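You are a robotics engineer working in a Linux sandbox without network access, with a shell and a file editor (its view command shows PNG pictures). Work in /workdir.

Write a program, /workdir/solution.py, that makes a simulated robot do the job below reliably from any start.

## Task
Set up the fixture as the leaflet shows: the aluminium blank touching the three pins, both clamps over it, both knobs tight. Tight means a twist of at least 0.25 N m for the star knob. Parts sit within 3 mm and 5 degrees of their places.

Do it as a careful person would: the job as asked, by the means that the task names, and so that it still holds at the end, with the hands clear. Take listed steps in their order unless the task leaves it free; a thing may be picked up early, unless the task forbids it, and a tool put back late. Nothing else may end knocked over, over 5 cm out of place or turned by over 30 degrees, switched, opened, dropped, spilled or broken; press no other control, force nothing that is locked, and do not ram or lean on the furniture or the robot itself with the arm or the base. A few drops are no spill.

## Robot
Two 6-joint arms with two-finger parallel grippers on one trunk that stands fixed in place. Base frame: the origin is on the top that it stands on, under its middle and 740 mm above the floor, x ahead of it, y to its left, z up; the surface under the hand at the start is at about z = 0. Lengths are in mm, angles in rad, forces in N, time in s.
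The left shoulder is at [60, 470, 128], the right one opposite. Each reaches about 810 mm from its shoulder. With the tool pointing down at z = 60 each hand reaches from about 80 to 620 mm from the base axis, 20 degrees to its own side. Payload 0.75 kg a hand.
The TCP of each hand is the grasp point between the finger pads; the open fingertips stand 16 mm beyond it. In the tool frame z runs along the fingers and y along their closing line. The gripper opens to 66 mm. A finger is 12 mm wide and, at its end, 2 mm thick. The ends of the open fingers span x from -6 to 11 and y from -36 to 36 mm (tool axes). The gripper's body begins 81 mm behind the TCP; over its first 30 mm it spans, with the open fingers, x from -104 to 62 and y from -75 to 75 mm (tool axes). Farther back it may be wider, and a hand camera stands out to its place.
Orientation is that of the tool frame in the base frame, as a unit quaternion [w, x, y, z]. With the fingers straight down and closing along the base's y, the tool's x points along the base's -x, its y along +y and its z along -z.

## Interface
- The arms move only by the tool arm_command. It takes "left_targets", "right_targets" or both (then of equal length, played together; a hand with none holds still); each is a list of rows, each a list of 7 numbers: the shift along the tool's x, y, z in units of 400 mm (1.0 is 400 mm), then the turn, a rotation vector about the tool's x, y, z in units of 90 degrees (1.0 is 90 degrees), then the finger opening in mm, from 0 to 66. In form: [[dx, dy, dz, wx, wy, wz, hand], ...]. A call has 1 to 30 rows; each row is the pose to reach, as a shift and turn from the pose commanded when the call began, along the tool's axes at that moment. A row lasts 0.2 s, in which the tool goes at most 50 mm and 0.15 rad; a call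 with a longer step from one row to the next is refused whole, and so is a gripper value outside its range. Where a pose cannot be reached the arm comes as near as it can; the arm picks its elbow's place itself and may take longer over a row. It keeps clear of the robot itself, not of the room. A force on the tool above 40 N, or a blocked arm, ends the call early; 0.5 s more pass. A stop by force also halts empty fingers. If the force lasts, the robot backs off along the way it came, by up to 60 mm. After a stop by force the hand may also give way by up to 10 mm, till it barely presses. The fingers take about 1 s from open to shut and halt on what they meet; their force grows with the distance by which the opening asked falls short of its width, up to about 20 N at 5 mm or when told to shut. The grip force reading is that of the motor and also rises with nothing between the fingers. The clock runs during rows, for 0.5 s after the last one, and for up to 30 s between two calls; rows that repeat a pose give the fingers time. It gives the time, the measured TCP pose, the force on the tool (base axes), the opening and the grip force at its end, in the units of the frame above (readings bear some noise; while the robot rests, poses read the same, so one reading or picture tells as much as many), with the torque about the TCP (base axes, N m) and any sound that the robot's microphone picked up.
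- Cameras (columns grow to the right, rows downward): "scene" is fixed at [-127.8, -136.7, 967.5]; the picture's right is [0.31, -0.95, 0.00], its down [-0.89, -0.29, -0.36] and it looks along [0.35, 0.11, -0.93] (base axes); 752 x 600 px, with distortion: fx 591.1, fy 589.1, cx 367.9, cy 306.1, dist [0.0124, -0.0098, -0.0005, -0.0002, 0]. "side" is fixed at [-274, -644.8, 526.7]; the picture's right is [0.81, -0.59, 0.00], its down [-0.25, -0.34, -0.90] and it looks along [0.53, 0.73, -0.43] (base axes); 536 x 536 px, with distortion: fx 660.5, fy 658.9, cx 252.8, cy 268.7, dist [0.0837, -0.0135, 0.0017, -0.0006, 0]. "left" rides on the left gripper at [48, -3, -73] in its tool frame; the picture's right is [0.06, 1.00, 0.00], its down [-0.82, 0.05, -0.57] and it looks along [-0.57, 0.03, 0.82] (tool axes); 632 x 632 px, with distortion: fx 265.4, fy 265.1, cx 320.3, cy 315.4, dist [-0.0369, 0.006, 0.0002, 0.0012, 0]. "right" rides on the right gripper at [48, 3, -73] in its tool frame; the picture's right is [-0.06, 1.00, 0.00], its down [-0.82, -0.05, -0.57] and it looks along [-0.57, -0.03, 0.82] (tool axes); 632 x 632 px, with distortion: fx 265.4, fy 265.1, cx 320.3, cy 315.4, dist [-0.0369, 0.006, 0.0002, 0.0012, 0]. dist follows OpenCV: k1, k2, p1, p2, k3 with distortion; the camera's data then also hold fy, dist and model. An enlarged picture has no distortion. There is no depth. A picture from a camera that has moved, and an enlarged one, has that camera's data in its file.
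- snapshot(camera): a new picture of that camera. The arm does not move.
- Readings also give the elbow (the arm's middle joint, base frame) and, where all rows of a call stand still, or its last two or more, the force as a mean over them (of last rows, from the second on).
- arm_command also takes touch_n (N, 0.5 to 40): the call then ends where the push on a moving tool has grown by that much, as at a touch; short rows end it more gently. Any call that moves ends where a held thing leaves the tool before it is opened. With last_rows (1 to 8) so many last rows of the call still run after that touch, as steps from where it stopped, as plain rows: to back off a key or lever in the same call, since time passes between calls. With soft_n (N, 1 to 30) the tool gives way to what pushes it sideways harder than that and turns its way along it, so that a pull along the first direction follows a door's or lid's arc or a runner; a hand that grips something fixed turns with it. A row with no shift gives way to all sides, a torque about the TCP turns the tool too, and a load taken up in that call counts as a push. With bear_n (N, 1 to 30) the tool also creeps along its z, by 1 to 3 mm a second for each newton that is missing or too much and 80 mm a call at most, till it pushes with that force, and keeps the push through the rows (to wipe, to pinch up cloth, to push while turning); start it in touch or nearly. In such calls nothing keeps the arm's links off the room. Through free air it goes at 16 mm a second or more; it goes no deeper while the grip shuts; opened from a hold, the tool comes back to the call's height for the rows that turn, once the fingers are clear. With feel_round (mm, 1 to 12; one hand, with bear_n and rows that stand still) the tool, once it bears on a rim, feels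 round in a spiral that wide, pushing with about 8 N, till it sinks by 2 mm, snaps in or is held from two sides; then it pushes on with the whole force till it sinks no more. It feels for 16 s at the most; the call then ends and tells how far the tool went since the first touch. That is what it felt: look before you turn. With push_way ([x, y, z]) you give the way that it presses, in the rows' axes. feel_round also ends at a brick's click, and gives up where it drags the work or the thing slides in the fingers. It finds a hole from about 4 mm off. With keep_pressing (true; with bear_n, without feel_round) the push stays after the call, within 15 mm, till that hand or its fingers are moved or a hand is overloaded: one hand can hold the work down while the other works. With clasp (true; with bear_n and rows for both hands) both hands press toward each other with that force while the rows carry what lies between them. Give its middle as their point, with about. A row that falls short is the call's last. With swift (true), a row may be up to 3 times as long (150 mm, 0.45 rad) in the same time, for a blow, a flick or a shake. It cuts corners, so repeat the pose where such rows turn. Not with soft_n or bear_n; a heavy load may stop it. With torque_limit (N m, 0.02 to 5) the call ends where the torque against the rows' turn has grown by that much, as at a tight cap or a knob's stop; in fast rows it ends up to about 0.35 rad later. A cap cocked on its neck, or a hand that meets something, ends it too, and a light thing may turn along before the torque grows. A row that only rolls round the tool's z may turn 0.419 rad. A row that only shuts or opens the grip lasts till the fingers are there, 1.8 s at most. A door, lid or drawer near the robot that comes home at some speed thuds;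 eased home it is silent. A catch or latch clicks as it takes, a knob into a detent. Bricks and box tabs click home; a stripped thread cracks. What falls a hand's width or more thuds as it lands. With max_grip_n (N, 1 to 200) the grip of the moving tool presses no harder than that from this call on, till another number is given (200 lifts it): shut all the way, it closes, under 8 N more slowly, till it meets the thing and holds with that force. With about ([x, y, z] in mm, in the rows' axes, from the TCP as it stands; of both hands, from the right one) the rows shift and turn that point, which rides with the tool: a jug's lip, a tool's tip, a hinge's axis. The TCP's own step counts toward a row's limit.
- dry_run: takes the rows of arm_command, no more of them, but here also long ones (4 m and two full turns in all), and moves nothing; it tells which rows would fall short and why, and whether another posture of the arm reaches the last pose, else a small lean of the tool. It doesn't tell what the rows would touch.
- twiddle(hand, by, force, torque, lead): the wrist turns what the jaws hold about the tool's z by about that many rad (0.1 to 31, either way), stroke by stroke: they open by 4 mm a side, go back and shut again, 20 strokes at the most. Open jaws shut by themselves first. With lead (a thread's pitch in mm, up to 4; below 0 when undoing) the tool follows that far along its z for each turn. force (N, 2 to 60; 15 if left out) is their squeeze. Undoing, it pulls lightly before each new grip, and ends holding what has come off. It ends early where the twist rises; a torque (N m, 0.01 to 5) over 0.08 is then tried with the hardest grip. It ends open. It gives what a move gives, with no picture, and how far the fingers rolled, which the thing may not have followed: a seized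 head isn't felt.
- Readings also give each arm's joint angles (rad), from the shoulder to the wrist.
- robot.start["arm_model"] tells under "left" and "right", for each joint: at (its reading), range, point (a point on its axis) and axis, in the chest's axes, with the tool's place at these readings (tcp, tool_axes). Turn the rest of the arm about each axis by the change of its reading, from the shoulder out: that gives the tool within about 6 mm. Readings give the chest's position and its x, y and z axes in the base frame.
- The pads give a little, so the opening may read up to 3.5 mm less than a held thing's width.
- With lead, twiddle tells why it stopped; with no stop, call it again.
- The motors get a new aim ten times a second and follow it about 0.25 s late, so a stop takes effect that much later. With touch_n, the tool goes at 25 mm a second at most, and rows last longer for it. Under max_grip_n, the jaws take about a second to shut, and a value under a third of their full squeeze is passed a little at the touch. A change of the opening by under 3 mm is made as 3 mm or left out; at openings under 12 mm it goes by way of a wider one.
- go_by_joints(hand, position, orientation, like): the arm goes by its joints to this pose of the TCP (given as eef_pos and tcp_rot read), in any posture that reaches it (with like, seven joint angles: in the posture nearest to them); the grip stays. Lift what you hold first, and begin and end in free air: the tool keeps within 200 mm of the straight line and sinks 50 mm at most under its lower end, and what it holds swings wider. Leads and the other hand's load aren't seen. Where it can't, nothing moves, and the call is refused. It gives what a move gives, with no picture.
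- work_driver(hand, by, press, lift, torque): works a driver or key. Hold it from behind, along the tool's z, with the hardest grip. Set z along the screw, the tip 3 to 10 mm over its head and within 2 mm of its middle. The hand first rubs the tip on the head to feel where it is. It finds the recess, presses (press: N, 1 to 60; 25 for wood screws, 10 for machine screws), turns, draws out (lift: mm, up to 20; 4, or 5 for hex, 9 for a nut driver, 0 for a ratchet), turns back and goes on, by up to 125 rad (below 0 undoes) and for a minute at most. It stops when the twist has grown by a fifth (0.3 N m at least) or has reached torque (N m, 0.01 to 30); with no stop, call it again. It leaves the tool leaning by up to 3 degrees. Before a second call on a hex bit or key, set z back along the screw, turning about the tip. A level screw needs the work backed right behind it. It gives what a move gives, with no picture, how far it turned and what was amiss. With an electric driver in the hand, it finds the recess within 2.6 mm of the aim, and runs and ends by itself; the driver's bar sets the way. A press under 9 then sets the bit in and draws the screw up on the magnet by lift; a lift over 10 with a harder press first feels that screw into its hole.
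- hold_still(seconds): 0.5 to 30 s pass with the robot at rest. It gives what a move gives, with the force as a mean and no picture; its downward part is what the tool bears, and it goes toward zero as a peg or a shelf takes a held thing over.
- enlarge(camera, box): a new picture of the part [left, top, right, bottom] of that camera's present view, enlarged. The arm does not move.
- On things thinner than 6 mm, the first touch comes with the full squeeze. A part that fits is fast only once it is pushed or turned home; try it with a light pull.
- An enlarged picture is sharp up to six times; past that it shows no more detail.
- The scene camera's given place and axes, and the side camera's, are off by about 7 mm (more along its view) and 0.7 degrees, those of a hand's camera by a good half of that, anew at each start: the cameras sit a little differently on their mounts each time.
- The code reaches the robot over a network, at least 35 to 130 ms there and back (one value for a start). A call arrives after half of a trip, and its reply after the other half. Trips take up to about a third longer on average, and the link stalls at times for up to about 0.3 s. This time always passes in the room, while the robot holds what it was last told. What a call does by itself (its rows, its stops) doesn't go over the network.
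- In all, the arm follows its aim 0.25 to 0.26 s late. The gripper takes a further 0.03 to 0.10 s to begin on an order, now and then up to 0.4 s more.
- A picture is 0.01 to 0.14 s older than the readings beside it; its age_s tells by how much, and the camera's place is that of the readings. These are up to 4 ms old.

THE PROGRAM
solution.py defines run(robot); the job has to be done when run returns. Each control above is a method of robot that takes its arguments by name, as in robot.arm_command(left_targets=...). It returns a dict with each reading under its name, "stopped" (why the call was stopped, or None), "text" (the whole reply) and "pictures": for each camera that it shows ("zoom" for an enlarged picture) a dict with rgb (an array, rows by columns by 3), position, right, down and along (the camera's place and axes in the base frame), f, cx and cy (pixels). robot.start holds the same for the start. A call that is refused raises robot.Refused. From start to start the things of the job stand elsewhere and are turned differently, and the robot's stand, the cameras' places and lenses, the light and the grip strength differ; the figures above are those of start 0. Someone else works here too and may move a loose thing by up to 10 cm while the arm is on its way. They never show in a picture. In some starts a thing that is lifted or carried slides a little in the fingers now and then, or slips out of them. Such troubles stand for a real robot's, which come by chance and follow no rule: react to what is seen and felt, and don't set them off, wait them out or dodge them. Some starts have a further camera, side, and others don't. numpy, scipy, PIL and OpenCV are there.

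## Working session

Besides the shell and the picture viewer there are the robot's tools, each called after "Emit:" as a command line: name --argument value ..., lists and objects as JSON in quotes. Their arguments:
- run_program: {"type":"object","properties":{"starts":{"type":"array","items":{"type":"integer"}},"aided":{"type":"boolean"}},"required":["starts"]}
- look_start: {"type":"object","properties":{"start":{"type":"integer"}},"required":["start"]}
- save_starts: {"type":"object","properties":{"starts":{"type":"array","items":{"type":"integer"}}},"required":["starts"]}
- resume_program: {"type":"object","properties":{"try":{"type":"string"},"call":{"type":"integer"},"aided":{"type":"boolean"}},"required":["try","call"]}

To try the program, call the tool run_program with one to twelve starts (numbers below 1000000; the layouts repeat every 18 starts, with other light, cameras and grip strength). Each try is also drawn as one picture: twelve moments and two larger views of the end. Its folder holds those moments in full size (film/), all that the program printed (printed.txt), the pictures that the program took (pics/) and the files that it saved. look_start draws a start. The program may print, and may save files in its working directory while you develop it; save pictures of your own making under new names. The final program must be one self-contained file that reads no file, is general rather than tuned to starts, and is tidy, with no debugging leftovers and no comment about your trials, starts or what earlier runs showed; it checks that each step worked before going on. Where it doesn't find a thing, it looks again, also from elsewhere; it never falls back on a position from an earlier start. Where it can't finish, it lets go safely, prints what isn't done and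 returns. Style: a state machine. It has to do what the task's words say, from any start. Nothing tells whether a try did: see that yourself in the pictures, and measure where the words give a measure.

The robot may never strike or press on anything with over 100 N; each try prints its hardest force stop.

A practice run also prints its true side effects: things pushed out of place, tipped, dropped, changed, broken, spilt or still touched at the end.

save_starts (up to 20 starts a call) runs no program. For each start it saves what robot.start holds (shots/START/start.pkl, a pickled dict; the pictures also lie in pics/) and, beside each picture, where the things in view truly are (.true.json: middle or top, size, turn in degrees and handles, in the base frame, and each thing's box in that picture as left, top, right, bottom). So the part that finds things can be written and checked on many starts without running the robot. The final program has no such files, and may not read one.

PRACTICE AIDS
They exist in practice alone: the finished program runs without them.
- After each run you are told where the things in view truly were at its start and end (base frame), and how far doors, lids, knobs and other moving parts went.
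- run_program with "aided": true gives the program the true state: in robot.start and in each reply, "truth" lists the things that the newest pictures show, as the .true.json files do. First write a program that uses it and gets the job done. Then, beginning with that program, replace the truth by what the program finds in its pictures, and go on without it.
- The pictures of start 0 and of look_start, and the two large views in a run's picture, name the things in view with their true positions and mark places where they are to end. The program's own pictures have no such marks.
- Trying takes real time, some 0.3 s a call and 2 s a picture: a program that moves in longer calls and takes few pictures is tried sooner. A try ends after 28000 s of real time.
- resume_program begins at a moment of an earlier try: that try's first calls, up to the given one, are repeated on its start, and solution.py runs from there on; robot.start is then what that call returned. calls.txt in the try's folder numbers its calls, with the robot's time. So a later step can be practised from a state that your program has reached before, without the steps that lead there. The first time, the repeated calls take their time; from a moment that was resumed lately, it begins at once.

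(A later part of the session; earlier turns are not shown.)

```bash
cd /workdir && cat src/40_arm.py src/50_plate.py src/52_parts.py
```

```text
# ---------------------------------------------------------------- the arms

JOINTS = [0, 1, 3, 4, 5, 6]                         # the readings that belong to a real joint
PLAY = np.array([3.3, 2.8, 2.0, 1.5, 0.8, 3.0]) / 1000      # most of what friction keeps an unloaded joint back
STILL = np.array([0.7, 0.5, 0.7, 2.0, 1.0, 4.0]) / 1000     # smaller turns are left out
SAG = 3.8e-5                                        # how far a joint gives, for each mm of its lever to the wrist
FAST, CARRYING, CAREFUL, SLOW = 40.0, 16.0, 12.0, 2.5       # paces, in mm a row


class Trouble(Exception):
    """Something did not go as planned."""


class Stopped(Trouble):
    """A move was cut short."""


class Chain:
    """The kinematics of an arm. `offsets` are the calibrated errors of its joint readings."""

    def __init__(self, start, side):
        model = start["arm_model"][side]
        chest = pose(start["chest position"], np.array(start["chest axes"]).T)
        self.zero, self.limits = np.array(model["at"])[JOINTS], np.array(model["range"])[JOINTS]
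        self.points = carry(chest, np.array(model["point"])[JOINTS])
        self.axes = unit(np.array(model["axis"])[JOINTS] @ chest[:3, :3].T)
        self.home = chest @ pose(model["tcp"], Rotation.from_matrix(np.array(model["tool_axes"]).T).as_matrix())
        self.shoulder, elbow, self.wrist = self.points[[1, 2, 4]]
        self.upper, self.fore = elbow - self.shoulder, self.wrist - elbow
        for k, outward in ((3, self.fore), (5, self.home[:3, 2])):      # both arms are to roll the same way round
            if self.axes[k] @ outward < 0:
                self.axes[k], self.zero[k], self.limits[k] = -self.axes[k], -self.zero[k], -self.limits[k, ::-1]
        self.offsets = np.zeros(6)

    def links(self, q):
        """How each link has moved from where the model has it."""
        frames = [np.eye(4)]
        for point, axis, angle in zip(self.points, self.axes, q + self.offsets - self.zero):
            rotation = turn(axis * angle)
            frames.append(frames[-1] @ pose(point - rotation @ point, rotation))
        return frames[1:]

    def forward(self, q):
        return self.links(q)[-1] @ self.home

    def twists(self, q, point):
        """The step that each joint's turn gives to a pose at that point, as columns."""
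        links = self.links(q)
        axes = np.array([T[:3, :3] @ axis for T, axis in zip(links, self.axes)])
        points = np.array([carry(T, p) for T, p in zip(links, self.points)])
        return np.c_[np.cross(axes, point - points), axes].T

    def backward(self, T):
        """The joint angles for a tool pose, elbow up, and the mm of reach that are to spare."""
        change = T @ inverse(self.home)
        out = carry(change, self.wrist) - self.shoulder
        upper, fore, axes = length(self.upper), length(self.fore), self.axes
        bend = math.acos(np.clip((out @ out - upper ** 2 - fore ** 2) / (2 * upper * fore), -1, 0.999))
        angles = np.zeros(6)
        angles[0] = angle_about(axes[0], self.upper + self.fore, out)
        angles[2] = bend - angle_about(axes[2], self.upper, self.fore)
        base, elbow = turn(axes[0] * angles[0]), turn(axes[2] * angles[2])
        angles[1] = angle_about(axes[1], self.upper + elbow @ self.fore, base.T @ out)
        rest = (base @ turn(axes[1] * angles[1]) @ elbow).T @ change[:3, :3]
        angles[4] = angle_between(axes[3], rest @ axes[5]) - angle_between(axes[3], axes[5])
        pitch = turn(axes[4] * angles[4])
        angles[3] = angle_about(axes[3], pitch @ axes[5], rest @ axes[5])
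        angles[5] = angle_about(axes[5], axes[4], (turn(axes[3] * angles[3]) @ pitch).T @ rest @ axes[4])
        return wrap(angles + self.zero - self.offsets), upper + fore - length(out)

    def room(self, q):
        """The least angle that any joint is from its stop."""
        return min((q - self.limits[:, 0]).min(), (self.limits[:, 1] - q).min())

    def outward(self, T):
        """The level way from the shoulder to the wrist, with the tool at T."""
        return (carry(T @ inverse(self.home), self.wrist) - self.shoulder) * [1, 1, 0]

    def path(self, q, goals, pace):
        """Joint angles that take the TCP along straight lines from where q has it through the goals."""
        path = [q]
        for goal in goals:
            q = path[-1]
            start, end = self.forward(q), self.backward(goal)[0]
            shift = goal[:3, 3] - start[:3, 3]
            count = math.ceil(max(length(shift) / pace, np.abs(end - q).max() / min(0.11, pace / 50), 1))
            for share in np.arange(1, count + 1) / count:
                between = q + share * (end - q)
                step = self.backward(pose(start[:3, 3] + share * shift, self.forward(between)[:3, :3]))[0]
                path.append(between + wrap(step - between))
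        return path[1:]


class Arm:
    """An arm with its gripper and camera. `slack` is the side of its play at which each joint stands."""

    def __init__(self, robot, side):
        self.robot, self.side, self.chain = robot, side, Chain(robot.start, side)
        self.slack, self.opening, self.strain = np.zeros(6), OPEN, 0.0
        self.read(robot.start)
        self.mount = inverse(self.tool) @ stated_camera(robot.start["pictures"][side])
        self.sign = np.sign(self.chain.shoulder[1])
        self.parking = pose(self.chain.shoulder * [1, 1, 0] + [220, 0, 280], down(0))

    def read(self, reply):
        w, x, y, z = reply[self.side + "_tcp_rot"]
        read = pose(reply[self.side + "_eef_pos"], Rotation.from_quat([x, y, z, w]).as_matrix())
        self.q = self.chain.backward(read)[0] + self.chain.offsets
        self.width, self.force = reply[self.side + "_grip_width"], np.array(reply[self.side + "_force"])
        self.twist = reply[self.side + "_moment"][2]

    @property
    def tool(self):
        return self.chain.forward(self.q)

    def go(self, *goals, pace=FAST):
        """Moves along straight lines through the goals."""
        self.follow(self.chain.path(self.q, goals, pace))

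    def aim(self, goal, tip):
        """The goal for a tip that rides with the tool, with a turn too small to matter left out."""
        if length(step_between(self.tool, goal)[3:]) > 0.7 * DEG:
            return goal
        return shifted(self.tool, carry(goal, tip) - carry(self.tool, tip))

    def settle(self, goal, tip=PINCH, within=0.5):
        """Creeps up on the goal until the tip is there, to a finer measure sideways than in height."""
        for slack in within * np.array([1, 1, 1, 1.2, 1.4, 1.6, 1.8, 2.0]):
            miss = step_between(self.tool, self.aim(goal, tip))
            if length(miss[:2]) < slack and abs(miss[2]) < 2.5 * slack and length(miss[3:]) < 2 * slack * DEG:
                break
            self.go(self.aim(goal, tip), pace=CAREFUL)

    def press(self, goal, tip=PINCH, lag=6.0):
        """Lowers the tip to the goal in short steps, till it is there or bears on something.

        The arm gives like a spring, so it bears the harder the more it lags. Returns the height that is left.
        """
        def left():
            return (carry(self.tool, tip) - carry(goal, tip))[2]

        self.strain, free = 0.0, math.inf
        for _ in range(40):
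            before = left()
            push = self.force[2] - free
            if before < 0.5 or self.strain > lag + (4 if push > 2 else 10) or (self.strain >= lag and push > 0.8 * lag):
                break
            step = min(4.0, max(before, 1.5), max(lag + 1 - self.strain, 1.5))
            self.go(self.aim(up(goal, before - step), tip), pace=SLOW)
            self.strain, free = max(0.0, self.strain + step - 1.25 * (before - left())), min(free, self.force[2], 3)
        return left()

    def ease(self):
        """Takes back most of the lag that `press` has left, without moving."""
        if self.strain > 2:
            self.send([self.q] + [self.chain.backward(up(self.tool, self.strain - 1))[0]] * 2)
        self.strain = 0.0

    def roll(self, angle, pace=0.4, **options):
        """Turns the last joint alone."""
        way = math.copysign(1, angle)
        angle += (way - self.slack[5]) * PLAY[5]
        self.slack[5] = way
        shares = np.linspace(0, 1, math.ceil(abs(angle) / pace) + 1)
        self.send([self.q + np.eye(6)[5] * angle * share for share in [*shares, 1]], **options)

    def follow(self, path):
        """Runs through joint angles, with each command ahead of its joint by the sag and the play."""
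        way = np.where(np.abs(np.array(path) - self.q).max(0) > STILL, self.slack, 0)
        reached, commands = self.q, [self.command(self.q, self.slack)]
        for q in path:
            moving = np.abs(q - reached) > STILL
            way, reached = np.where(moving, np.sign(q - reached), way), np.where(moving, q, reached)
            command = self.command(reached, way)
            step = step_between(self.chain.forward(commands[-1]), self.chain.forward(command))
            count = math.ceil(max(length(step[:3]) / 47, length(step[3:]) / 0.14, 1))
            commands += list(np.linspace(commands[-1], command, count + 1)[1:])
        commands += [commands[-1]] * 2
        self.slack = way
        for first in range(0, len(commands) - 1, 30):
            self.send(commands[first:first + 31])

    def command(self, q, slack):
        sag = SAG * self.chain.twists(q, carry(self.chain.links(q)[3], self.chain.wrist))[2]
        return q + sag + slack * (PLAY + 0.28 * np.abs(sag))

    def rows(self, commands):
        """The rows that lead from the first of these joint angles through the others."""
        poses = [self.chain.forward(q - self.chain.offsets) for q in commands]
        rows, last = [], np.zeros(3)
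        for step in (inverse(poses[0]) @ T for T in poses[1:]):
            vector = turn_vector(step[:3, :3])
            last = min(vector, vector - 2 * math.pi * unit(vector), key=lambda other: length(other - last))
            rows.append(np.r_[step[:3, 3] / 400, last / (90 * DEG), self.opening].tolist())
        return {self.side + "_targets": rows}

    def send(self, commands, **options):
        reply = self.robot.arm_command(**self.rows(commands), **options)
        self.read(reply)
        if reply["stopped"]:
            self.slack, self.strain = np.zeros(6), 0.0
            raise Stopped(reply["stopped"])

    def reaches(self, goal):
        """Whether the robot itself agrees that the tool can come down to the goal, once the other arm is parked."""
        over, there = (self.chain.backward(T)[0] for T in (up(goal, 30), goal))
        text = self.robot.dry_run(**self.rows([*np.linspace(self.q, over, 7), there]))["text"]
        return "fall short" not in text or "the other arm" in text

    def grip(self, opening):
        self.opening = float(opening)
        self.send([self.q] * 4)


class Shot:
    """A hand camera's picture with the readings it was taken at, so that it follows later calibration."""

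    def __init__(self, arm):
        self.arm, self.q, self.width = arm, arm.q, arm.width
        self.picture = arm.robot.snapshot(camera=arm.side)["pictures"][arm.side]

    @property
    def tool(self):
        return self.arm.chain.forward(self.q)

    def view(self, covers=(), margin=0.8):
        """The view, with the fingers and the given solids hidden."""
        view = View(self.picture, self.tool @ self.arm.mount)
        for solid, T in [(fingers(self.width), self.tool), *covers]:
            view.hide(solid, T, margin)
        return view
# ---------------------------------------------------------------- finding the plate

def hole_spots(view):
    """The places, at the plate's height, of dark round spots with an even rim."""
    centre, half = view.camera[:2, 3], 330
    chart = np.log(view.chart(centre, half, PLATE_HEIGHT).mean(2) + 6)
    seen = cv2.erode(np.isfinite(chart).astype(np.uint8), np.ones((17, 17))) > 0
    chart = np.nan_to_num(chart)
    y, x = np.mgrid[-10:11, -10:11]
    radius, bearing = np.hypot(x, y), np.arctan2(y, x)

    def mean_over(mask):
        return cv2.filter2D(chart, -1, mask / mask.sum())

    arcs = np.array([mean_over((abs(radius - 8.3) < 1.3) & (np.cos(bearing - k * math.pi / 4) > 0.9))
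                     for k in range(8)])
    depth = (arcs.min(0) - mean_over(radius < 3.8) - 0.35 * np.ptp(arcs, axis=0)) * seen
    depth = cv2.GaussianBlur(depth, (0, 0), 1.5)
    rows, columns = np.nonzero((depth == cv2.dilate(depth, np.ones((15, 15)))) & (depth > 0.08))
    return np.c_[columns, rows] + centre - half


def grow_grid(spots, first, second):
    """The spots that lie on the square grid through two neighbours, and their cells."""
    u = second - first
    grid = np.array([[u[0], -u[1], first[0]], [u[1], u[0], first[1]], [0, 0, 1]])
    for reach in (1, 1, 2, 2, 3, 5, 5):
        places = cv2.perspectiveTransform(spots[None], np.linalg.pinv(grid))[0]
        cells = np.round(places)
        on = (np.abs(places - cells).max(1) < (0.2 if reach < 3 else 0.1)) & (np.abs(cells).max(1) <= reach)
        if on.sum() >= 4 and np.linalg.matrix_rank(cells[on] - cells[on][0]) == 2:
            flat = np.linalg.lstsq(np.c_[cells[on], np.ones(on.sum())], spots[on], rcond=None)[0]
            slanted = cv2.findHomography(cells[on], spots[on])[0] if on.sum() >= 8 else None
            grid = np.r_[flat.T, [Z]] if slanted is None else slanted
    return spots[on], np.c_[30 * cells[on], np.zeros(on.sum())]


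def label_match(view, T):
    """How many more of the white labels show than are missing, with the plate at T."""
    patch = np.array([[x, y, 0] for x in range(-3, 4) for y in range(-4, 5)])
    ground = view.colours(view.project(carry(T, HOLES + 15 * X))[None]).mean(-1)
    shades = view.colours(view.project(carry(T, LABELS[:, None] + patch))).mean(-1)
    shades, ground = shades[np.isfinite(shades).all(1)], ground[np.isfinite(ground)]
    if not len(shades) or not len(ground):
        return 0.0
    dull, bright = np.percentile((shades + 6) / (np.median(ground) + 6), [15, 90], axis=1)
    return np.where((bright > 2.0) & (dull < 1.65), 1, -0.3).sum()


def find_plate(view):
    """The plate's pose, from its grid of holes and its labels; None if they are not plain."""
    spots = hole_spots(view)
    gaps = length(spots[:, None] - spots)
    grids = [grow_grid(spots, spots[i], spots[j]) for i in np.argsort(-(abs(gaps - 36) < 16).sum(1))[:8]
             for j in np.nonzero(abs(gaps[i] - 30) < 6)[0][:2]]
    spots, cells = max(grids, key=lambda grid: len(grid[0]), default=((), ()))
    if len(spots) < 7 or np.linalg.matrix_rank(cells - cells[0]) < 2:
        return None
    pixels = view.project(np.c_[spots, np.full(len(spots), PLATE_HEIGHT)])
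    _, spin, place = cv2.solvePnP(cells, pixels, view.matrix, view.dist, flags=cv2.SOLVEPNP_SQPNP)
    grid = view.camera @ pose(place.ravel(), turn(spin))
    guesses = []
    for i, j, quarter in itertools.product(range(-5, 5), range(-5, 5), range(4)):
        shift = level(30 * i + 15, 30 * j + 15, 0, quarter * math.pi / 2)
        strays = (length(cells[:, None] - carry(shift, HOLES)).min(1) > 1).sum()
        if strays < 2:
            guesses.append((label_match(view, grid @ shift) - 2 * strays, grid @ shift))
    guesses.sort(key=lambda guess: -guess[0])
    if not guesses or guesses[0][0] < 2 or any(guesses[0][0] - other[0] < 1 for other in guesses[1:]):
        return None
    return guesses[0][1] if guesses[0][1][2, 2] > 0.97 else None
# ---------------------------------------------------------------- finding the parts

WORK_AREA = np.array([[-20, -560], [620, 560]])
PLAIN = 0.62                                        # the score of a part that is seen well from close by
ON_FLOOR = spread(10, 1.5, 1.5, 12)                 # what is unknown of a part that lies as its rest has it,
PROPPED = spread(10, 8, 15, 12)                     # and of one that may lie on something else


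class Find:
    """A part as it was seen: how it rests, where, how free that pose is, and how well it matched."""

    def __init__(self, kind, rest, T, sigma, score):
        self.kind, self.rest, self.pose, self.sigma, self.score = kind, rest, T, sigma, score
        self.place = carry(T, kind.middle)


class Blob:
    """A patch of a part's colour, in a window of the picture. The `unsure` pixels may or may not belong to it."""

    def __init__(self, view, kind, mask, unsure):
        self.view, self.kind, self.middle = view, kind, np.array([columns.mean(), rows.mean()])
        self.scale = view.scale(view.ground(self.middle, 15))
        margin = math.ceil(kind.radius * self.scale) + 4
        self.corner = np.array([columns.min(), rows.min()]) - margin
        window = np.s_[rows.min():rows.max() + 2 * margin + 1, columns.min():columns.max() + 2 * margin + 1]
        self.mask, self.open = np.pad(mask, margin)[window], np.pad((view.hidden == 0) & ~unsure, margin)[window]
        self.tones = np.stack([np.pad(tone, margin)[window] for tone in view.tones], -1)

    def cover(self, solid, T):
        """The silhouette in the window, less the half pixel all round that painting adds."""
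        pixels = self.view.project(carry(T, solid.corners)) - self.corner - 0.5
        faces = solid is not KNOB.shown or solid.normals @ T[2, :3] > 0.3       # a knob's flanks mirror the table
        painted = solid.paint(np.zeros(self.mask.shape, np.uint8), pixels, self.view.eye(T), faces)
        return cv2.erode(painted, np.ones((2, 2), np.uint8)) > 0

    def centred(self, T):
        """T, shifted along the floor till the part's silhouette has its middle on the blob's."""
        for _ in range(2):
            rows, columns = np.nonzero(self.cover(self.kind.shown, T) & self.open)
            if len(rows):
                z, middle = carry(T, self.kind.middle)[2], self.corner + [columns.mean(), rows.mean()]
                T = shifted(T, self.view.ground(self.middle, z) - self.view.ground(middle, z))
        return T

    def match(self, T):
        """How well the part at T accounts for the blob, and the rest of its body for what else is there."""
        whole, body = self.cover(self.kind.shown, T), self.cover(self.kind.body, T)
        shown, rest = whole & self.open, body & ~whole & self.open
        core = shown & (cv2.erode(whole.astype(np.uint8), disc(CELL)) > 0)
        score = (shown & self.mask).sum() / max((core | self.mask & (whole | ~body)).sum(), 1)
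        around = self.open & ~body & ~self.mask
        if rest.any() and around.any():
            light, warm, _ = (self.tones[rest] - np.median(self.tones[around], 0)).T
            score -= 0.5 * ((abs(warm) < 0.1) & (abs(light) < 0.5)).sum() / body.sum()
        return score * (shown.sum() / max(whole.sum(), 1)) ** 0.25

    def alone(self):
        """Whether there is only the table round the blob."""
        gap = cv2.distanceTransform((~self.mask).astype(np.uint8), cv2.DIST_L2, 3)
        rim = self.open & (gap > 3) & (gap < 3 + 4 * self.scale)
        return is_table(*self.tones[rim].T).sum() > 0.8 * rim.sum()

    def bored(self):
        """Whether there is a dark hole in the blob."""
        inner = cv2.erode(self.mask.astype(np.uint8), np.ones((5, 5), np.uint8)) > 0
        light = self.tones[inner][:, 0]
        return len(light) > 0 and (light < min(np.median(light) - 0.9, -1.3)).mean() > 0.015

    def refine(self, rest, T, sigma, floor):
        """Fits the part to its edges. Lying otherwise than upright, or otherwise than on the floor, counts against it."""
        kind = self.kind
        seen = fit(self.view, kind, T, sigma, (5, 3, 1.5, 0.8, 0.5), pivot=kind.middle)
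        gap = carry(seen.pose, kind.body.corners)[:, 2].min() - floor
        oddness = (0.03 * min(kind.turnovers[rest], 1) + 0.05 * (sigma is PROPPED)
                   + 0.03 * max(-gap - 2.5, 0) + 0.006 * max(gap - 2.5, 0) + 0.02 * max(gap - 20, 0))
        return Find(kind, rest, seen.pose, sigma, self.match(seen.pose) * (0.6 + 0.4 * seen.score) - oddness)

    def identify(self, floor):
        """The likeliest way for the part to lie there."""
        kind, guesses = self.kind, []
        x, y, _ = self.view.ground(self.middle, floor + 15)
        for rest, stance in kind.rests.items():
            period = 360 // len(kind.spins) if abs(stance[2, 2]) > 0.999 else 360
            poses = [self.centred(level(x, y, floor, yaw * DEG) @ stance) for yaw in range(0, period, 15)]
            guesses += sorted(((self.match(T), rest, T) for T in poses), key=lambda guess: -guess[0])[:2]
        guesses.sort(key=lambda guess: -guess[0])
        sigmas = [ON_FLOOR] if self.alone() else [ON_FLOOR, PROPPED]
        return max((self.refine(rest, T, sigma, floor) for match, rest, T in guesses if match > guesses[0][0] - 0.15
                    for sigma in sigmas), key=lambda find: find.score)


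def find_parts(view, kind, floor, wanted, split=False):
    """The parts of that kind in the view, the plainest first.

    `floor` tells the height under a place, and `wanted` whether to look there. With `split`, patches of the
    part's shade are cut apart where their lightness steps, to tell a part from like things next to it.
    """
    square = np.ones((3, 3), np.uint8)
    mask = (kind.shade(*view.tones) & (view.hidden == 0)).astype(np.uint8)
    whole = mask = cv2.morphologyEx(cv2.morphologyEx(mask, cv2.MORPH_OPEN, square), cv2.MORPH_CLOSE, square)
    if split:
        steps = cv2.morphologyEx(cv2.GaussianBlur(view.tones[0], (0, 0), 0.8), cv2.MORPH_GRADIENT, square)
        mask = cv2.morphologyEx(whole * (steps < 0.12), cv2.MORPH_OPEN, square)
    usual = np.prod(np.sort(np.ptp(kind.shown.corners, axis=0))[1:])
    count, labels, stats, middles = cv2.connectedComponentsWithStats(mask)
    finds = []
    for k in range(1, count):
        place = view.ground(middles[k], 15)
        if 0.25 < stats[k, cv2.CC_STAT_AREA] / view.scale(place) ** 2 / usual < 2.2 and wanted(place):
            patch = cv2.dilate((labels == k).astype(np.uint8), square, iterations=2 * split) & whole
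            outlines = cv2.findContours(patch, cv2.RETR_EXTERNAL, cv2.CHAIN_APPROX_NONE)[0]
            outlines = [cv2.convexHull(np.concatenate(outlines))] if kind is PIN else outlines
            filled = cv2.drawContours(np.zeros_like(mask), outlines, -1, 1, cv2.FILLED) > 0
            blob = Blob(view, kind, filled & (view.hidden == 0), (whole > 0) & ~filled & split)
            if not (kind is PIN and blob.bored()):
                finds.append(blob.identify(floor(place)))
    return sorted(finds, key=lambda find: -find.score)


def overlap(view, kind, T):
    """How well the part's silhouette matches the pixels of its shade, in and close round it."""
    shown = view.silhouette(kind.shown, T)
    near = (cv2.dilate(shown, disc(10 * view.scale(T[:3, 3]))) > 0) & (view.hidden == 0)
    shown, shaded = shown[near] > 0, kind.shade(*view.tones)[near]
    return (shown & shaded).sum() / max((shown | shaded).sum(), 1)


def coloured_share(view, kind, T, shade):
    """The share of the part's silhouette that has that shade; NaN if hardly any of it shows."""
    shown = (cv2.erode(view.silhouette(kind.shown, T), np.ones((5, 5), np.uint8)) > 0) & (view.hidden == 0)
    return shade(*view.tones)[shown].mean() if shown.sum() > 30 else math.nan
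```

```bash
cd /workdir && cat src/55_rig.py src/60_terrain.py src/65_plan.py
```

```text
# ---------------------------------------------------------------- calibration

def finger_edges(view, solid, T):
    points, tangents = solid.contour(view.eye(T), 1.0)
    tips = points[:, 2] > -20
    return points[tips], tangents[tips], np.tile(DARK, (tips.sum(), 1))


def lever(offset):
    """Takes a step of a pose to the step of another that is fixed to it at this offset."""
    result = np.eye(6)
    result[:3, 3:] = np.cross(np.eye(3), offset).T
    return result


class Rig:
    """A Kalman filter over the joint offsets and camera mounts of both arms and the plate's pose."""

    PLATE_UNKNOWN = spread(100, 0.1, 0.05, 100) ** 2

    def __init__(self, arms):
        self.arms, self.plate = arms, None
        arm_spread = np.r_[np.array([1.2, 1.2, 1.2, 3, 1.5, 1.5]) * DEG, spread(3.5, 3.5, 0.45, 0.45)]
        self.covariance = np.diag(np.r_[np.tile(arm_spread, 2) ** 2, self.PLATE_UNKNOWN])

    def slope(self, arm, point):
        """How a pose that the arm's camera sees at the point changes with the filter's state."""
        first, tool = 12 * self.arms.index(arm), arm.tool
        slope = np.zeros((6, 30))
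        slope[:, first:first + 6] = arm.chain.twists(arm.q, point)
        slope[:, first + 6:first + 12] = lever(point - carry(tool, arm.mount[:3, 3])) @ np.kron(np.eye(2), tool[:3, :3])
        return slope

    def update(self, slope, miss, weight, noise):
        weight = np.linalg.solve(np.eye(6) + weight @ noise, weight)
        self.covariance = np.linalg.inv(np.linalg.inv(self.covariance) + slope.T @ weight @ slope)
        change = -self.covariance @ slope.T @ weight @ miss
        for arm, (offsets, step) in zip(self.arms, change[:24].reshape(2, 2, 6)):
            arm.chain.offsets += offsets
            arm.mount = moved(arm.mount, step)
        if self.plate is not None:
            self.plate = moved(self.plate, change[24:])

    def see_fingers(self, arm, picture):
        """Learns the camera's place on the gripper from the open fingertips, if they show well."""
        bare = View(picture, arm.tool @ arm.mount)
        seen = fit(bare, fingers(arm.width), arm.tool, spread(4, 4, 0.5, 0.5), (8, 5, 3, 1.5, 0.8, 0.5),
                   edges=finger_edges)
        if seen.score < 0.85:
            return False
        slope = self.slope(arm, arm.tool[:3, 3])
        slope[:, :6] = slope[:, 12:18] = 0
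        self.update(slope, step_between(arm.tool, seen.pose), seen.weight, np.diag(spread(0.3, 0.5, 1, 1) ** 2))
        return True

    def forget_plate(self, T):
        self.plate = level(*T[:2, 3], PLATE_HEIGHT, yaw_of(T))
        self.covariance[24:], self.covariance[:, 24:] = 0, 0
        self.covariance[24:, 24:] = np.diag(self.PLATE_UNKNOWN)

    def see_plate(self, arm, seen):
        """Takes in a sighting of the plate. One that lies far off means that the plate has been moved."""
        place = seen.pose[:3, 3]
        slope = self.slope(arm, place)
        slope[:, 24:] = -np.eye(6)
        arm_noise = lever(place - arm.tool[:3, 3]) * spread(0.5, 0.5, 0.2, 0.1)
        noise = arm_noise @ arm_noise.T
        expected = slope @ self.covariance @ slope.T + noise + np.linalg.inv(seen.weight + np.eye(6) / 1e4)
        miss = None if self.plate is None else step_between(self.plate, seen.pose)
        if miss is None or miss @ np.linalg.solve(expected, miss) > 50:
            self.forget_plate(seen.pose)
        self.update(slope, step_between(self.plate, seen.pose), seen.weight, noise)
# ---------------------------------------------------------------- what is in the way

CELL = 2.0
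MAP_CORNER = np.array([-160.0, -720.0])
MAP_PLACES = np.stack(np.meshgrid(np.arange(470), np.arange(720), indexing="ij"), -1) * CELL + MAP_CORNER
CLUTTER_HEIGHT = 38.0                               # assumed for whatever is not the bare table
LEAFLET_ZONE, LEAFLET_SLOPE, LEAFLET_HEIGHT = 400.0, 2.0, 270.0
POST = ((55, 45), (46, 70), (34, 110), (26, 600))   # the radius and height of each tier
ARM_BASE = ((105, 20), (65, 80), (48, 170))
RADII = np.array([-4, -2, 0, 2, 4, 7, 10, 15, 22])  # the clearances that are told apart
NOTHING = -100.0


def disc(radius):
    size = 2 * round(radius / CELL) + 1
    return cv2.getStructuringElement(cv2.MORPH_ELLIPSE, (size, size))


def grown(heights, radius):
    return (cv2.dilate if radius > 0 else cv2.erode)(heights, disc(abs(radius)))


def cells(points):
    index = np.round((np.asarray(points)[..., :2] - MAP_CORNER) / CELL).astype(int)
    return tuple(np.moveaxis(np.clip(index, 0, np.array(MAP_PLACES.shape[:2]) - 1), -1, 0))


class Terrain:
    """Height maps of the table: `firm` has what is known, `loose` also whatever was not seen to be bare."""

    def __init__(self, arms):
        self.clutter = np.ones(MAP_PLACES.shape[:2], bool)
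        self.robot = np.full(self.clutter.shape, NOTHING, np.float32)
        for centre, tiers in [(np.zeros(2), POST)] + [(arm.chain.shoulder[:2], ARM_BASE) for arm in arms]:
            for radius, height in tiers:
                self.robot[length(MAP_PLACES - centre) < radius] = height
        self.build([])

    def see(self, view, known, around=None):
        """Clears what shows as bare table or as a known solid. Around a place, a close view also adds clutter."""
        bare = is_table(*view.tones)
        for solid, T in known:
            bare |= cv2.dilate(view.silhouette(solid, T), disc(5 * view.scale(T[:3, 3]))) > 0
        shown = np.where(view.hidden > 0, 0, np.where(bare, 1, 2)).astype(np.uint8)
        places = np.dstack([MAP_PLACES, np.zeros(self.clutter.shape)])
        pixels = np.clip(view.project(places), -1e4, 1e4).astype(np.float32)
        shown = cv2.remap(shown, pixels, None, cv2.INTER_NEAREST)
        shown[unit(view.camera[:3, 3] - places)[..., 2] < 0.55] = 0
        if around is not None:
            shown[length(MAP_PLACES - around[:2]) > 90] = 0
            self.clutter |= cv2.morphologyEx((shown == 2).astype(np.uint8), cv2.MORPH_OPEN, disc(2)) > 0
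        self.clutter &= shown != 1

    def build(self, known):
        """Makes the maps, with a copy grown by each of the radii. Broad clutter at the back is a leaflet."""
        clutter = cv2.morphologyEx(self.clutter.astype(np.uint8), cv2.MORPH_OPEN, disc(2))
        back = clutter * (MAP_PLACES[..., 0] > LEAFLET_ZONE)
        self.leaflets = cv2.morphologyEx(back, cv2.MORPH_OPEN, np.ones((65, 65), np.uint8)) > 0
        rise = np.minimum(np.cumsum(self.leaflets, 0) * CELL * LEAFLET_SLOPE + 20, LEAFLET_HEIGHT)
        firm = np.maximum(self.robot, np.where(self.leaflets, rise, NOTHING)).astype(np.float32)
        for corners in (carry(T, piece) for solid, T in known for piece in solid.pieces):
            hull = cv2.convexHull(np.stack(cells(corners)[::-1], -1).astype(np.int32))
            firm = np.maximum(firm, cv2.fillConvexPoly(np.full_like(firm, NOTHING), hull, corners[:, 2].max()))
        loose = np.maximum(firm, np.where(clutter & ~self.leaflets, CLUTTER_HEIGHT, NOTHING)).astype(np.float32)
        self.firm, self.loose = (np.array([grown(heights, radius) for radius in RADII]) for heights in (firm, loose))
        self.space = CELL * cv2.distanceTransform((loose < 0).astype(np.uint8), cv2.DIST_L2, 5)

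    def height(self, place):
        return self.firm[RADII == 0][0][cells(place)]

    @staticmethod
    def clearance(maps, points):
        """How far each point is from anything on the maps; below 0, how deep it is in it."""
        return np.minimum(RADII[:, None], points[:, 2] - maps[(slice(None), *cells(points))]).max(0)
# ---------------------------------------------------------------- planning

MOST_TILT = 66 * DEG
RELAY_COST = 5.0                                    # of putting a part down to take it anew
SPOTS = np.array(list(itertools.product(range(110, 471, 20), range(-380, 381, 20))), float)
GRIPPER_POINTS = GRIPPER.frame(10)


@functools.cache
def hand_points(opening):
    """Points on the fingers and the gripper, and the distance that each is to keep beyond the bare minimum."""
    points = np.r_[fingers(opening).frame(4), GRIPPER_POINTS]
    return points, np.where(points[:, 2] < -55, 8.0, 0.0)


def lowest(T, opening):
    """The height of the hand's lowest point, with the tool at T."""
    return (hand_points(opening)[0] @ T[2, :3]).min() + T[2, 3]


def leaning(T, opening):
    """The cost of the tool's lean; infinite if it is too much, or takes the hand down to the table."""
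    points, margins = hand_points(opening)
    tilt = angle_between(T[:3, 2], -Z)
    if tilt > MOST_TILT or (points @ T[2, :3] + T[2, 3] - margins).min() < 0:
        return math.inf
    return 1.2 * (tilt / (30 * DEG)) ** 2


def crowding(clearance):
    return 10 * math.exp(-clearance / 2.5) if clearance > 0 else 10 - max(2 * clearance, 0.2 * clearance - 8)


def stretch(arm, places):
    """A rough cost of working at these places with the arm."""
    distance = length(places - arm.chain.shoulder[:2])
    return np.exp((distance - 560) / 30) + np.exp((230 - distance) / 30)


class Planner:
    """Chooses poses and ways for the hands by their costs."""

    def __init__(self, arms, rig, terrain):
        self.arms, self.rig, self.terrain = arms, rig, terrain

    def floor(self, place):
        on_plate = (np.abs(carry(inverse(self.rig.plate), place)[:2]) < PLATE_HALF).all()
        return PLATE_HEIGHT if on_plate else 0.0

    def effort(self, arm, T, opening, rise=35.0):
        """How awkward it is to come down to the tool pose from `rise` above it; infinite if it cannot be."""
        lean = leaning(T, opening)
        if lean == math.inf:
            return math.inf
        q, spare = arm.chain.backward(up(T, rise))
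        if spare < 5 or arm.chain.room(q) < 0.12 or q[4] < 0.25:
            return math.inf
        points, margins = hand_points(opening)
        points = carry(T, points)
        firm, loose = ((Terrain.clearance(maps, points) - margins).min()
                       for maps in (self.terrain.firm, self.terrain.loose))
        if firm < -2:
            return math.inf
        return (lean + crowding(loose) + 10 * (firm < 0) + 2 * math.exp(-spare / 25)
                + 3 * math.exp((170 - length(arm.chain.outward(T))) / 30) + 0.3 * (q[5] / 2.5) ** 4)

    def viewpoint(self, arm, place, distance, roll):
        """A tool pose from which the camera looks down on the place, with about that roll."""
        aside = unit(np.cross(place - arm.chain.shoulder, Z))
        rotations = [turn(aside * tilt * DEG) @ down(yaw * DEG)
                     for tilt in (0, 15, 30, -15, -30) for yaw in range(0, 360, 20)]
        poses = [pose(place - rotation @ [30, 0, distance], rotation) for rotation in rotations]
        costs = [self.effort(arm, T, OPEN, 0) + 0.5 * abs(arm.chain.backward(T)[0][5] - roll) for T in poses]
        return next((T for _, T in cheapest(costs, poses)[:8] if arm.reaches(T)), None)

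    def seats(self, arm, step, grip, held):
        """The step's seats that the arm can take the part to, as (cost, seat), the best first."""
        costs, plate = [], self.rig.plate
        end_on = step.kind is PIN and angle_between(carry(inverse(held), arm.mount[:3, 3]), Z) < 18 * DEG
        for seat in step.seats:
            T = plate @ seat @ inverse(held)
            facing = T[:3, 0] @ (plate[:3, 3] - T[:3, 3]) / 80
            costs.append(self.effort(arm, T, grip.release, 60) + 0.3 * (1 - facing) + 3 * end_on)
        return cheapest(costs, step.seats)

    def seat_costs(self, step):
        """The cost of seating the part, for each arm and each grip that can."""
        return {(arm, grip): cost for arm in self.arms for grip in step.kind.grips if grip.seats
                for cost, _ in self.seats(arm, step, grip, grip.held)[:1]}

    def stances(self, find, spin, grip):
        """The ways to put the part down that the grip allows, as (cost of what is left to do, (rest, stance))."""
        kind, now = find.kind, find.kind.turnovers[find.rest]
        stances = {rest: stance @ spin if rest == find.rest else stance for rest, stance in kind.rests.items()
                   if rest == find.rest or kind.turnovers[rest] < now}
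        costs = [3 * RELAY_COST * kind.turnovers[rest] + leaning(up(stance @ inverse(grip.held), 3), grip.release)
                 for rest, stance in stances.items()]
        return cheapest(costs, stances.items())

    def askew(self, step, rest, T, receiver):
        """The cost of the way that a part put down at T faces. What is to come up next should face the arm."""
        kind = step.kind
        if kind.turnovers[rest] < 1:
            return 0.2 * abs(wrap(yaw_of(T) - yaw_of(self.rig.plate @ step.seats[0]), 2 * math.pi / len(step.seats)))
        ahead = next(other for other in kind.rests if kind.turnovers[other] == kind.turnovers[rest] - 1)
        top = T[:2, :3] @ kind.rests[ahead][2, :3]
        return 2 * angle_between(top, receiver.chain.shoulder[:2] - T[:2, 3])

    def put_down(self, arm, step, grip, held, stances, receiver):
        """A free place on the table for the part, handy for the receiver; None if there is none."""
        merits = (np.maximum(step.kind.radius + 35 - self.terrain.space[cells(SPOTS)], 0) / 6
                  + stretch(receiver, SPOTS) + stretch(arm, SPOTS) / 4 + length(SPOTS - arm.tool[:2, 3]) / 500)
        spots = [k for k in np.argsort(merits) if self.terrain.space[cells(SPOTS[k])] > step.kind.radius + 8][:16]
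        for _, (rest, stance) in stances:
            places = [(k, level(*SPOTS[k], 0, yaw * DEG) @ stance) for k in spots for yaw in range(0, 360, 30)]
            costs = [merits[k] + self.effort(arm, up(T @ inverse(held), 3), grip.release)
                     + self.askew(step, rest, T, receiver) for k, T in places]
            for _, (_, T) in cheapest(costs, places)[:4]:
                if arm.reaches(T @ inverse(held)):
                    return T
        return None

    def grasp(self, step, find, shunned):
        """The best way to take the part, to its seat or else to a better place; None if there is none."""
        seating = self.seat_costs(step)
        if not seating:
            return None
        (seater, _), least = min(seating.items(), key=lambda item: item[1])
        ways, costs, floor, turns_over = [], [], self.floor(find.place), find.kind.turnovers[find.rest] >= 1
        for grip, spin in itertools.product(find.kind.grips, find.kind.spins):
            _, slant, steepness = (find.pose @ spin)[2, :3] @ grip.held[:3, :3].T
            if abs(slant) > 0.4 or -steepness < math.cos(MOST_TILT):
                continue
            stances = self.stances(find, spin, grip)
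            for arm, opening in itertools.product(self.arms, (grip.opening, grip.release)):
                plan = Plan(arm, grip, opening, find.pose @ spin, floor, stances, arm if turns_over else seater)
                cost = (self.effort(arm, plan.goal, opening) + grip.cost + 2 * (opening < grip.opening)
                        + 10 * slant ** 2 + 4 * sum(map(plan.like, shunned)))
                ways += [(plan, [])] + [(plan, [stance]) for stance in stances]
                costs += [cost + seating.get((arm, grip), math.inf)]
                costs += [cost + RELAY_COST + least + left for left, _ in stances]
        for _, (plan, stance) in cheapest(costs, ways)[:40]:
            arm, grip, plan.direct = plan.arm, plan.grip, not stance
            if arm.reaches(plan.goal) and (
                    plan.direct or self.put_down(arm, step, grip, grip.held, stance, plan.receiver) is not None):
                return plan
        return None

    def free_rolls(self, arm, T):
        """The least and the most roll that the hand can turn to from the tool pose."""
        q, ends = arm.chain.backward(T)[0], []
        for step in (-0.1, 0.1):
            roll = q[5]
            while self.effort(arm, arm.chain.forward(np.r_[q[:5], roll + step]), SCREWING.opening, 0) < math.inf:
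                roll += step
            ends.append(roll)
        return ends

    def route(self, arm, goal, load):
        """The poses that lead to the goal. `load`, the points of what is held, goes low and round the clutter."""
        points, margins = hand_points(arm.opening or 30.0)
        points, margins = np.r_[points, load], np.r_[margins, np.zeros(len(load))]
        chain, best = arm.chain, (math.inf, None)
        for cost, stops, height in self.detours(arm, goal):
            if cost > best[0]:
                break
            poses = [arm.tool] + [chain.forward(q) for q in chain.path(arm.q, [*stops, goal], 30.0)]
            poses = self.lifted(arm, poses, points, height, len(load) > 0) + [goal]
            for T, before in zip(poses, [arm.tool] + poses):
                (q, spare), placed = chain.backward(T), carry(T, points)
                clearance = (np.minimum(Terrain.clearance(self.terrain.loose, placed), placed[:, 2]) - margins).min()
                cost += (max(10 - clearance, 0) ** 2 + 3000 * max(0.05 - chain.room(q), 0) + 10 * max(-spare, 0)
                         + 2 * max(160 - length(chain.outward(T)), 0))
                if len(load):
                    cost += length((T - before)[:3, 3]) * placed[-len(load):, 2].min() / 250
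            best = min(best, (cost, poses), key=lambda way: way[0])
        return best[1]

    @staticmethod
    def detours(arm, goal):
        """Ways to the goal, as (cost, stops on the way, least height), the cheapest first."""
        chain, start = arm.chain, arm.tool
        ends = [chain.backward(T)[0] for T in (start, goal)]
        half = pose((start + goal)[:3, 3] / 2, chain.forward(np.mean(ends, 0))[:3, :3])
        aside = unit(np.cross((goal - start)[:3, 3], Z))
        outward = unit((half[:3, 3] - chain.shoulder) * [1, 1, 0] + 60 * X)
        hub = chain.backward(pose(chain.shoulder * [1, 1, 0] + 330 * outward + 150 * Z, down(0)))[0]
        ways = [(0, []), (30, [chain.forward(np.r_[hub[:5], q[5]]) for q in ends])]
        ways += [(abs(shift) / 20, [shifted(half, shift * aside)]) for shift in (-150, -100, -50, 50, 100, 150)]
        return sorted(((cost + height / 10, stops, height) for cost, stops in ways for height in (0, 130, 200)),
                      key=lambda way: way[0])

    def lifted(self, arm, poses, points, height, low):
        """The poses raised to the height, and by ramps over what lies on the table. If `low`, no higher than that."""
        tops = np.clip(self.terrain.loose[RADII == 15][0], 0, 80) + 17
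        heights = np.array([(tops[cells(placed)] - placed[:, 2]).max() + T[2, 3]
                            for T in poses for placed in [carry(T, points)]])
        kept = [0, -1] if low else slice(None)
        heights[kept] = np.maximum(heights, [T[2, 3] for T in poses])[kept]
        way = np.r_[0, np.cumsum(length(np.diff([T[:2, 3] for T in poses], axis=0)) + 5)]
        heights = np.maximum((heights - 0.7 * np.abs(way - way[:, None])).max(1), height)
        return [self.at_height(arm, T, z) for T, z in zip(poses, heights)]

    @staticmethod
    def at_height(arm, T, height):
        """The pose at that height, drawn in as far as it takes to reach it."""
        T = up(T, height - T[2, 3])
        return shifted(T, -1.2 * max(4 - arm.chain.backward(T)[1], 0) * unit(arm.chain.outward(T)))


class Plan:
    """A way to take a part. `goal` is the tool's pose; unless `direct`, the part is put down on the way."""

    def __init__(self, arm, grip, opening, part, floor, stances, receiver):
        self.arm, self.grip, self.opening = arm, grip, opening
        self.direct, self.stances, self.receiver = True, stances, receiver
        self.aim(part, floor)

    def aim(self, part, floor):
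        """Sets the goal, a little higher if the fingertips would touch the floor."""
        self.part, goal = part, part @ inverse(self.grip.held)
        self.goal = up(goal, min(max(floor + 2.5 - lowest(goal, self.opening), 0), 5))

    def follow(self, find, floor):
        """Keeps the grip, for the part as it is seen now."""
        self.aim(min((find.pose @ spin for spin in find.kind.spins),
                     key=lambda T: length(step_between(self.part, T)[3:])), floor)

    def like(self, other):
        step = step_between(self.goal, other.goal)
        return self.arm is other.arm and length(step[:3]) < 25 and length(step[3:]) < 25 * DEG


def cheapest(costs, things):
    """The things of finite cost, as (cost, thing), the cheapest first."""
    return sorted(((cost, thing) for cost, thing in zip(costs, things) if cost < math.inf), key=lambda pair: pair[0])
```

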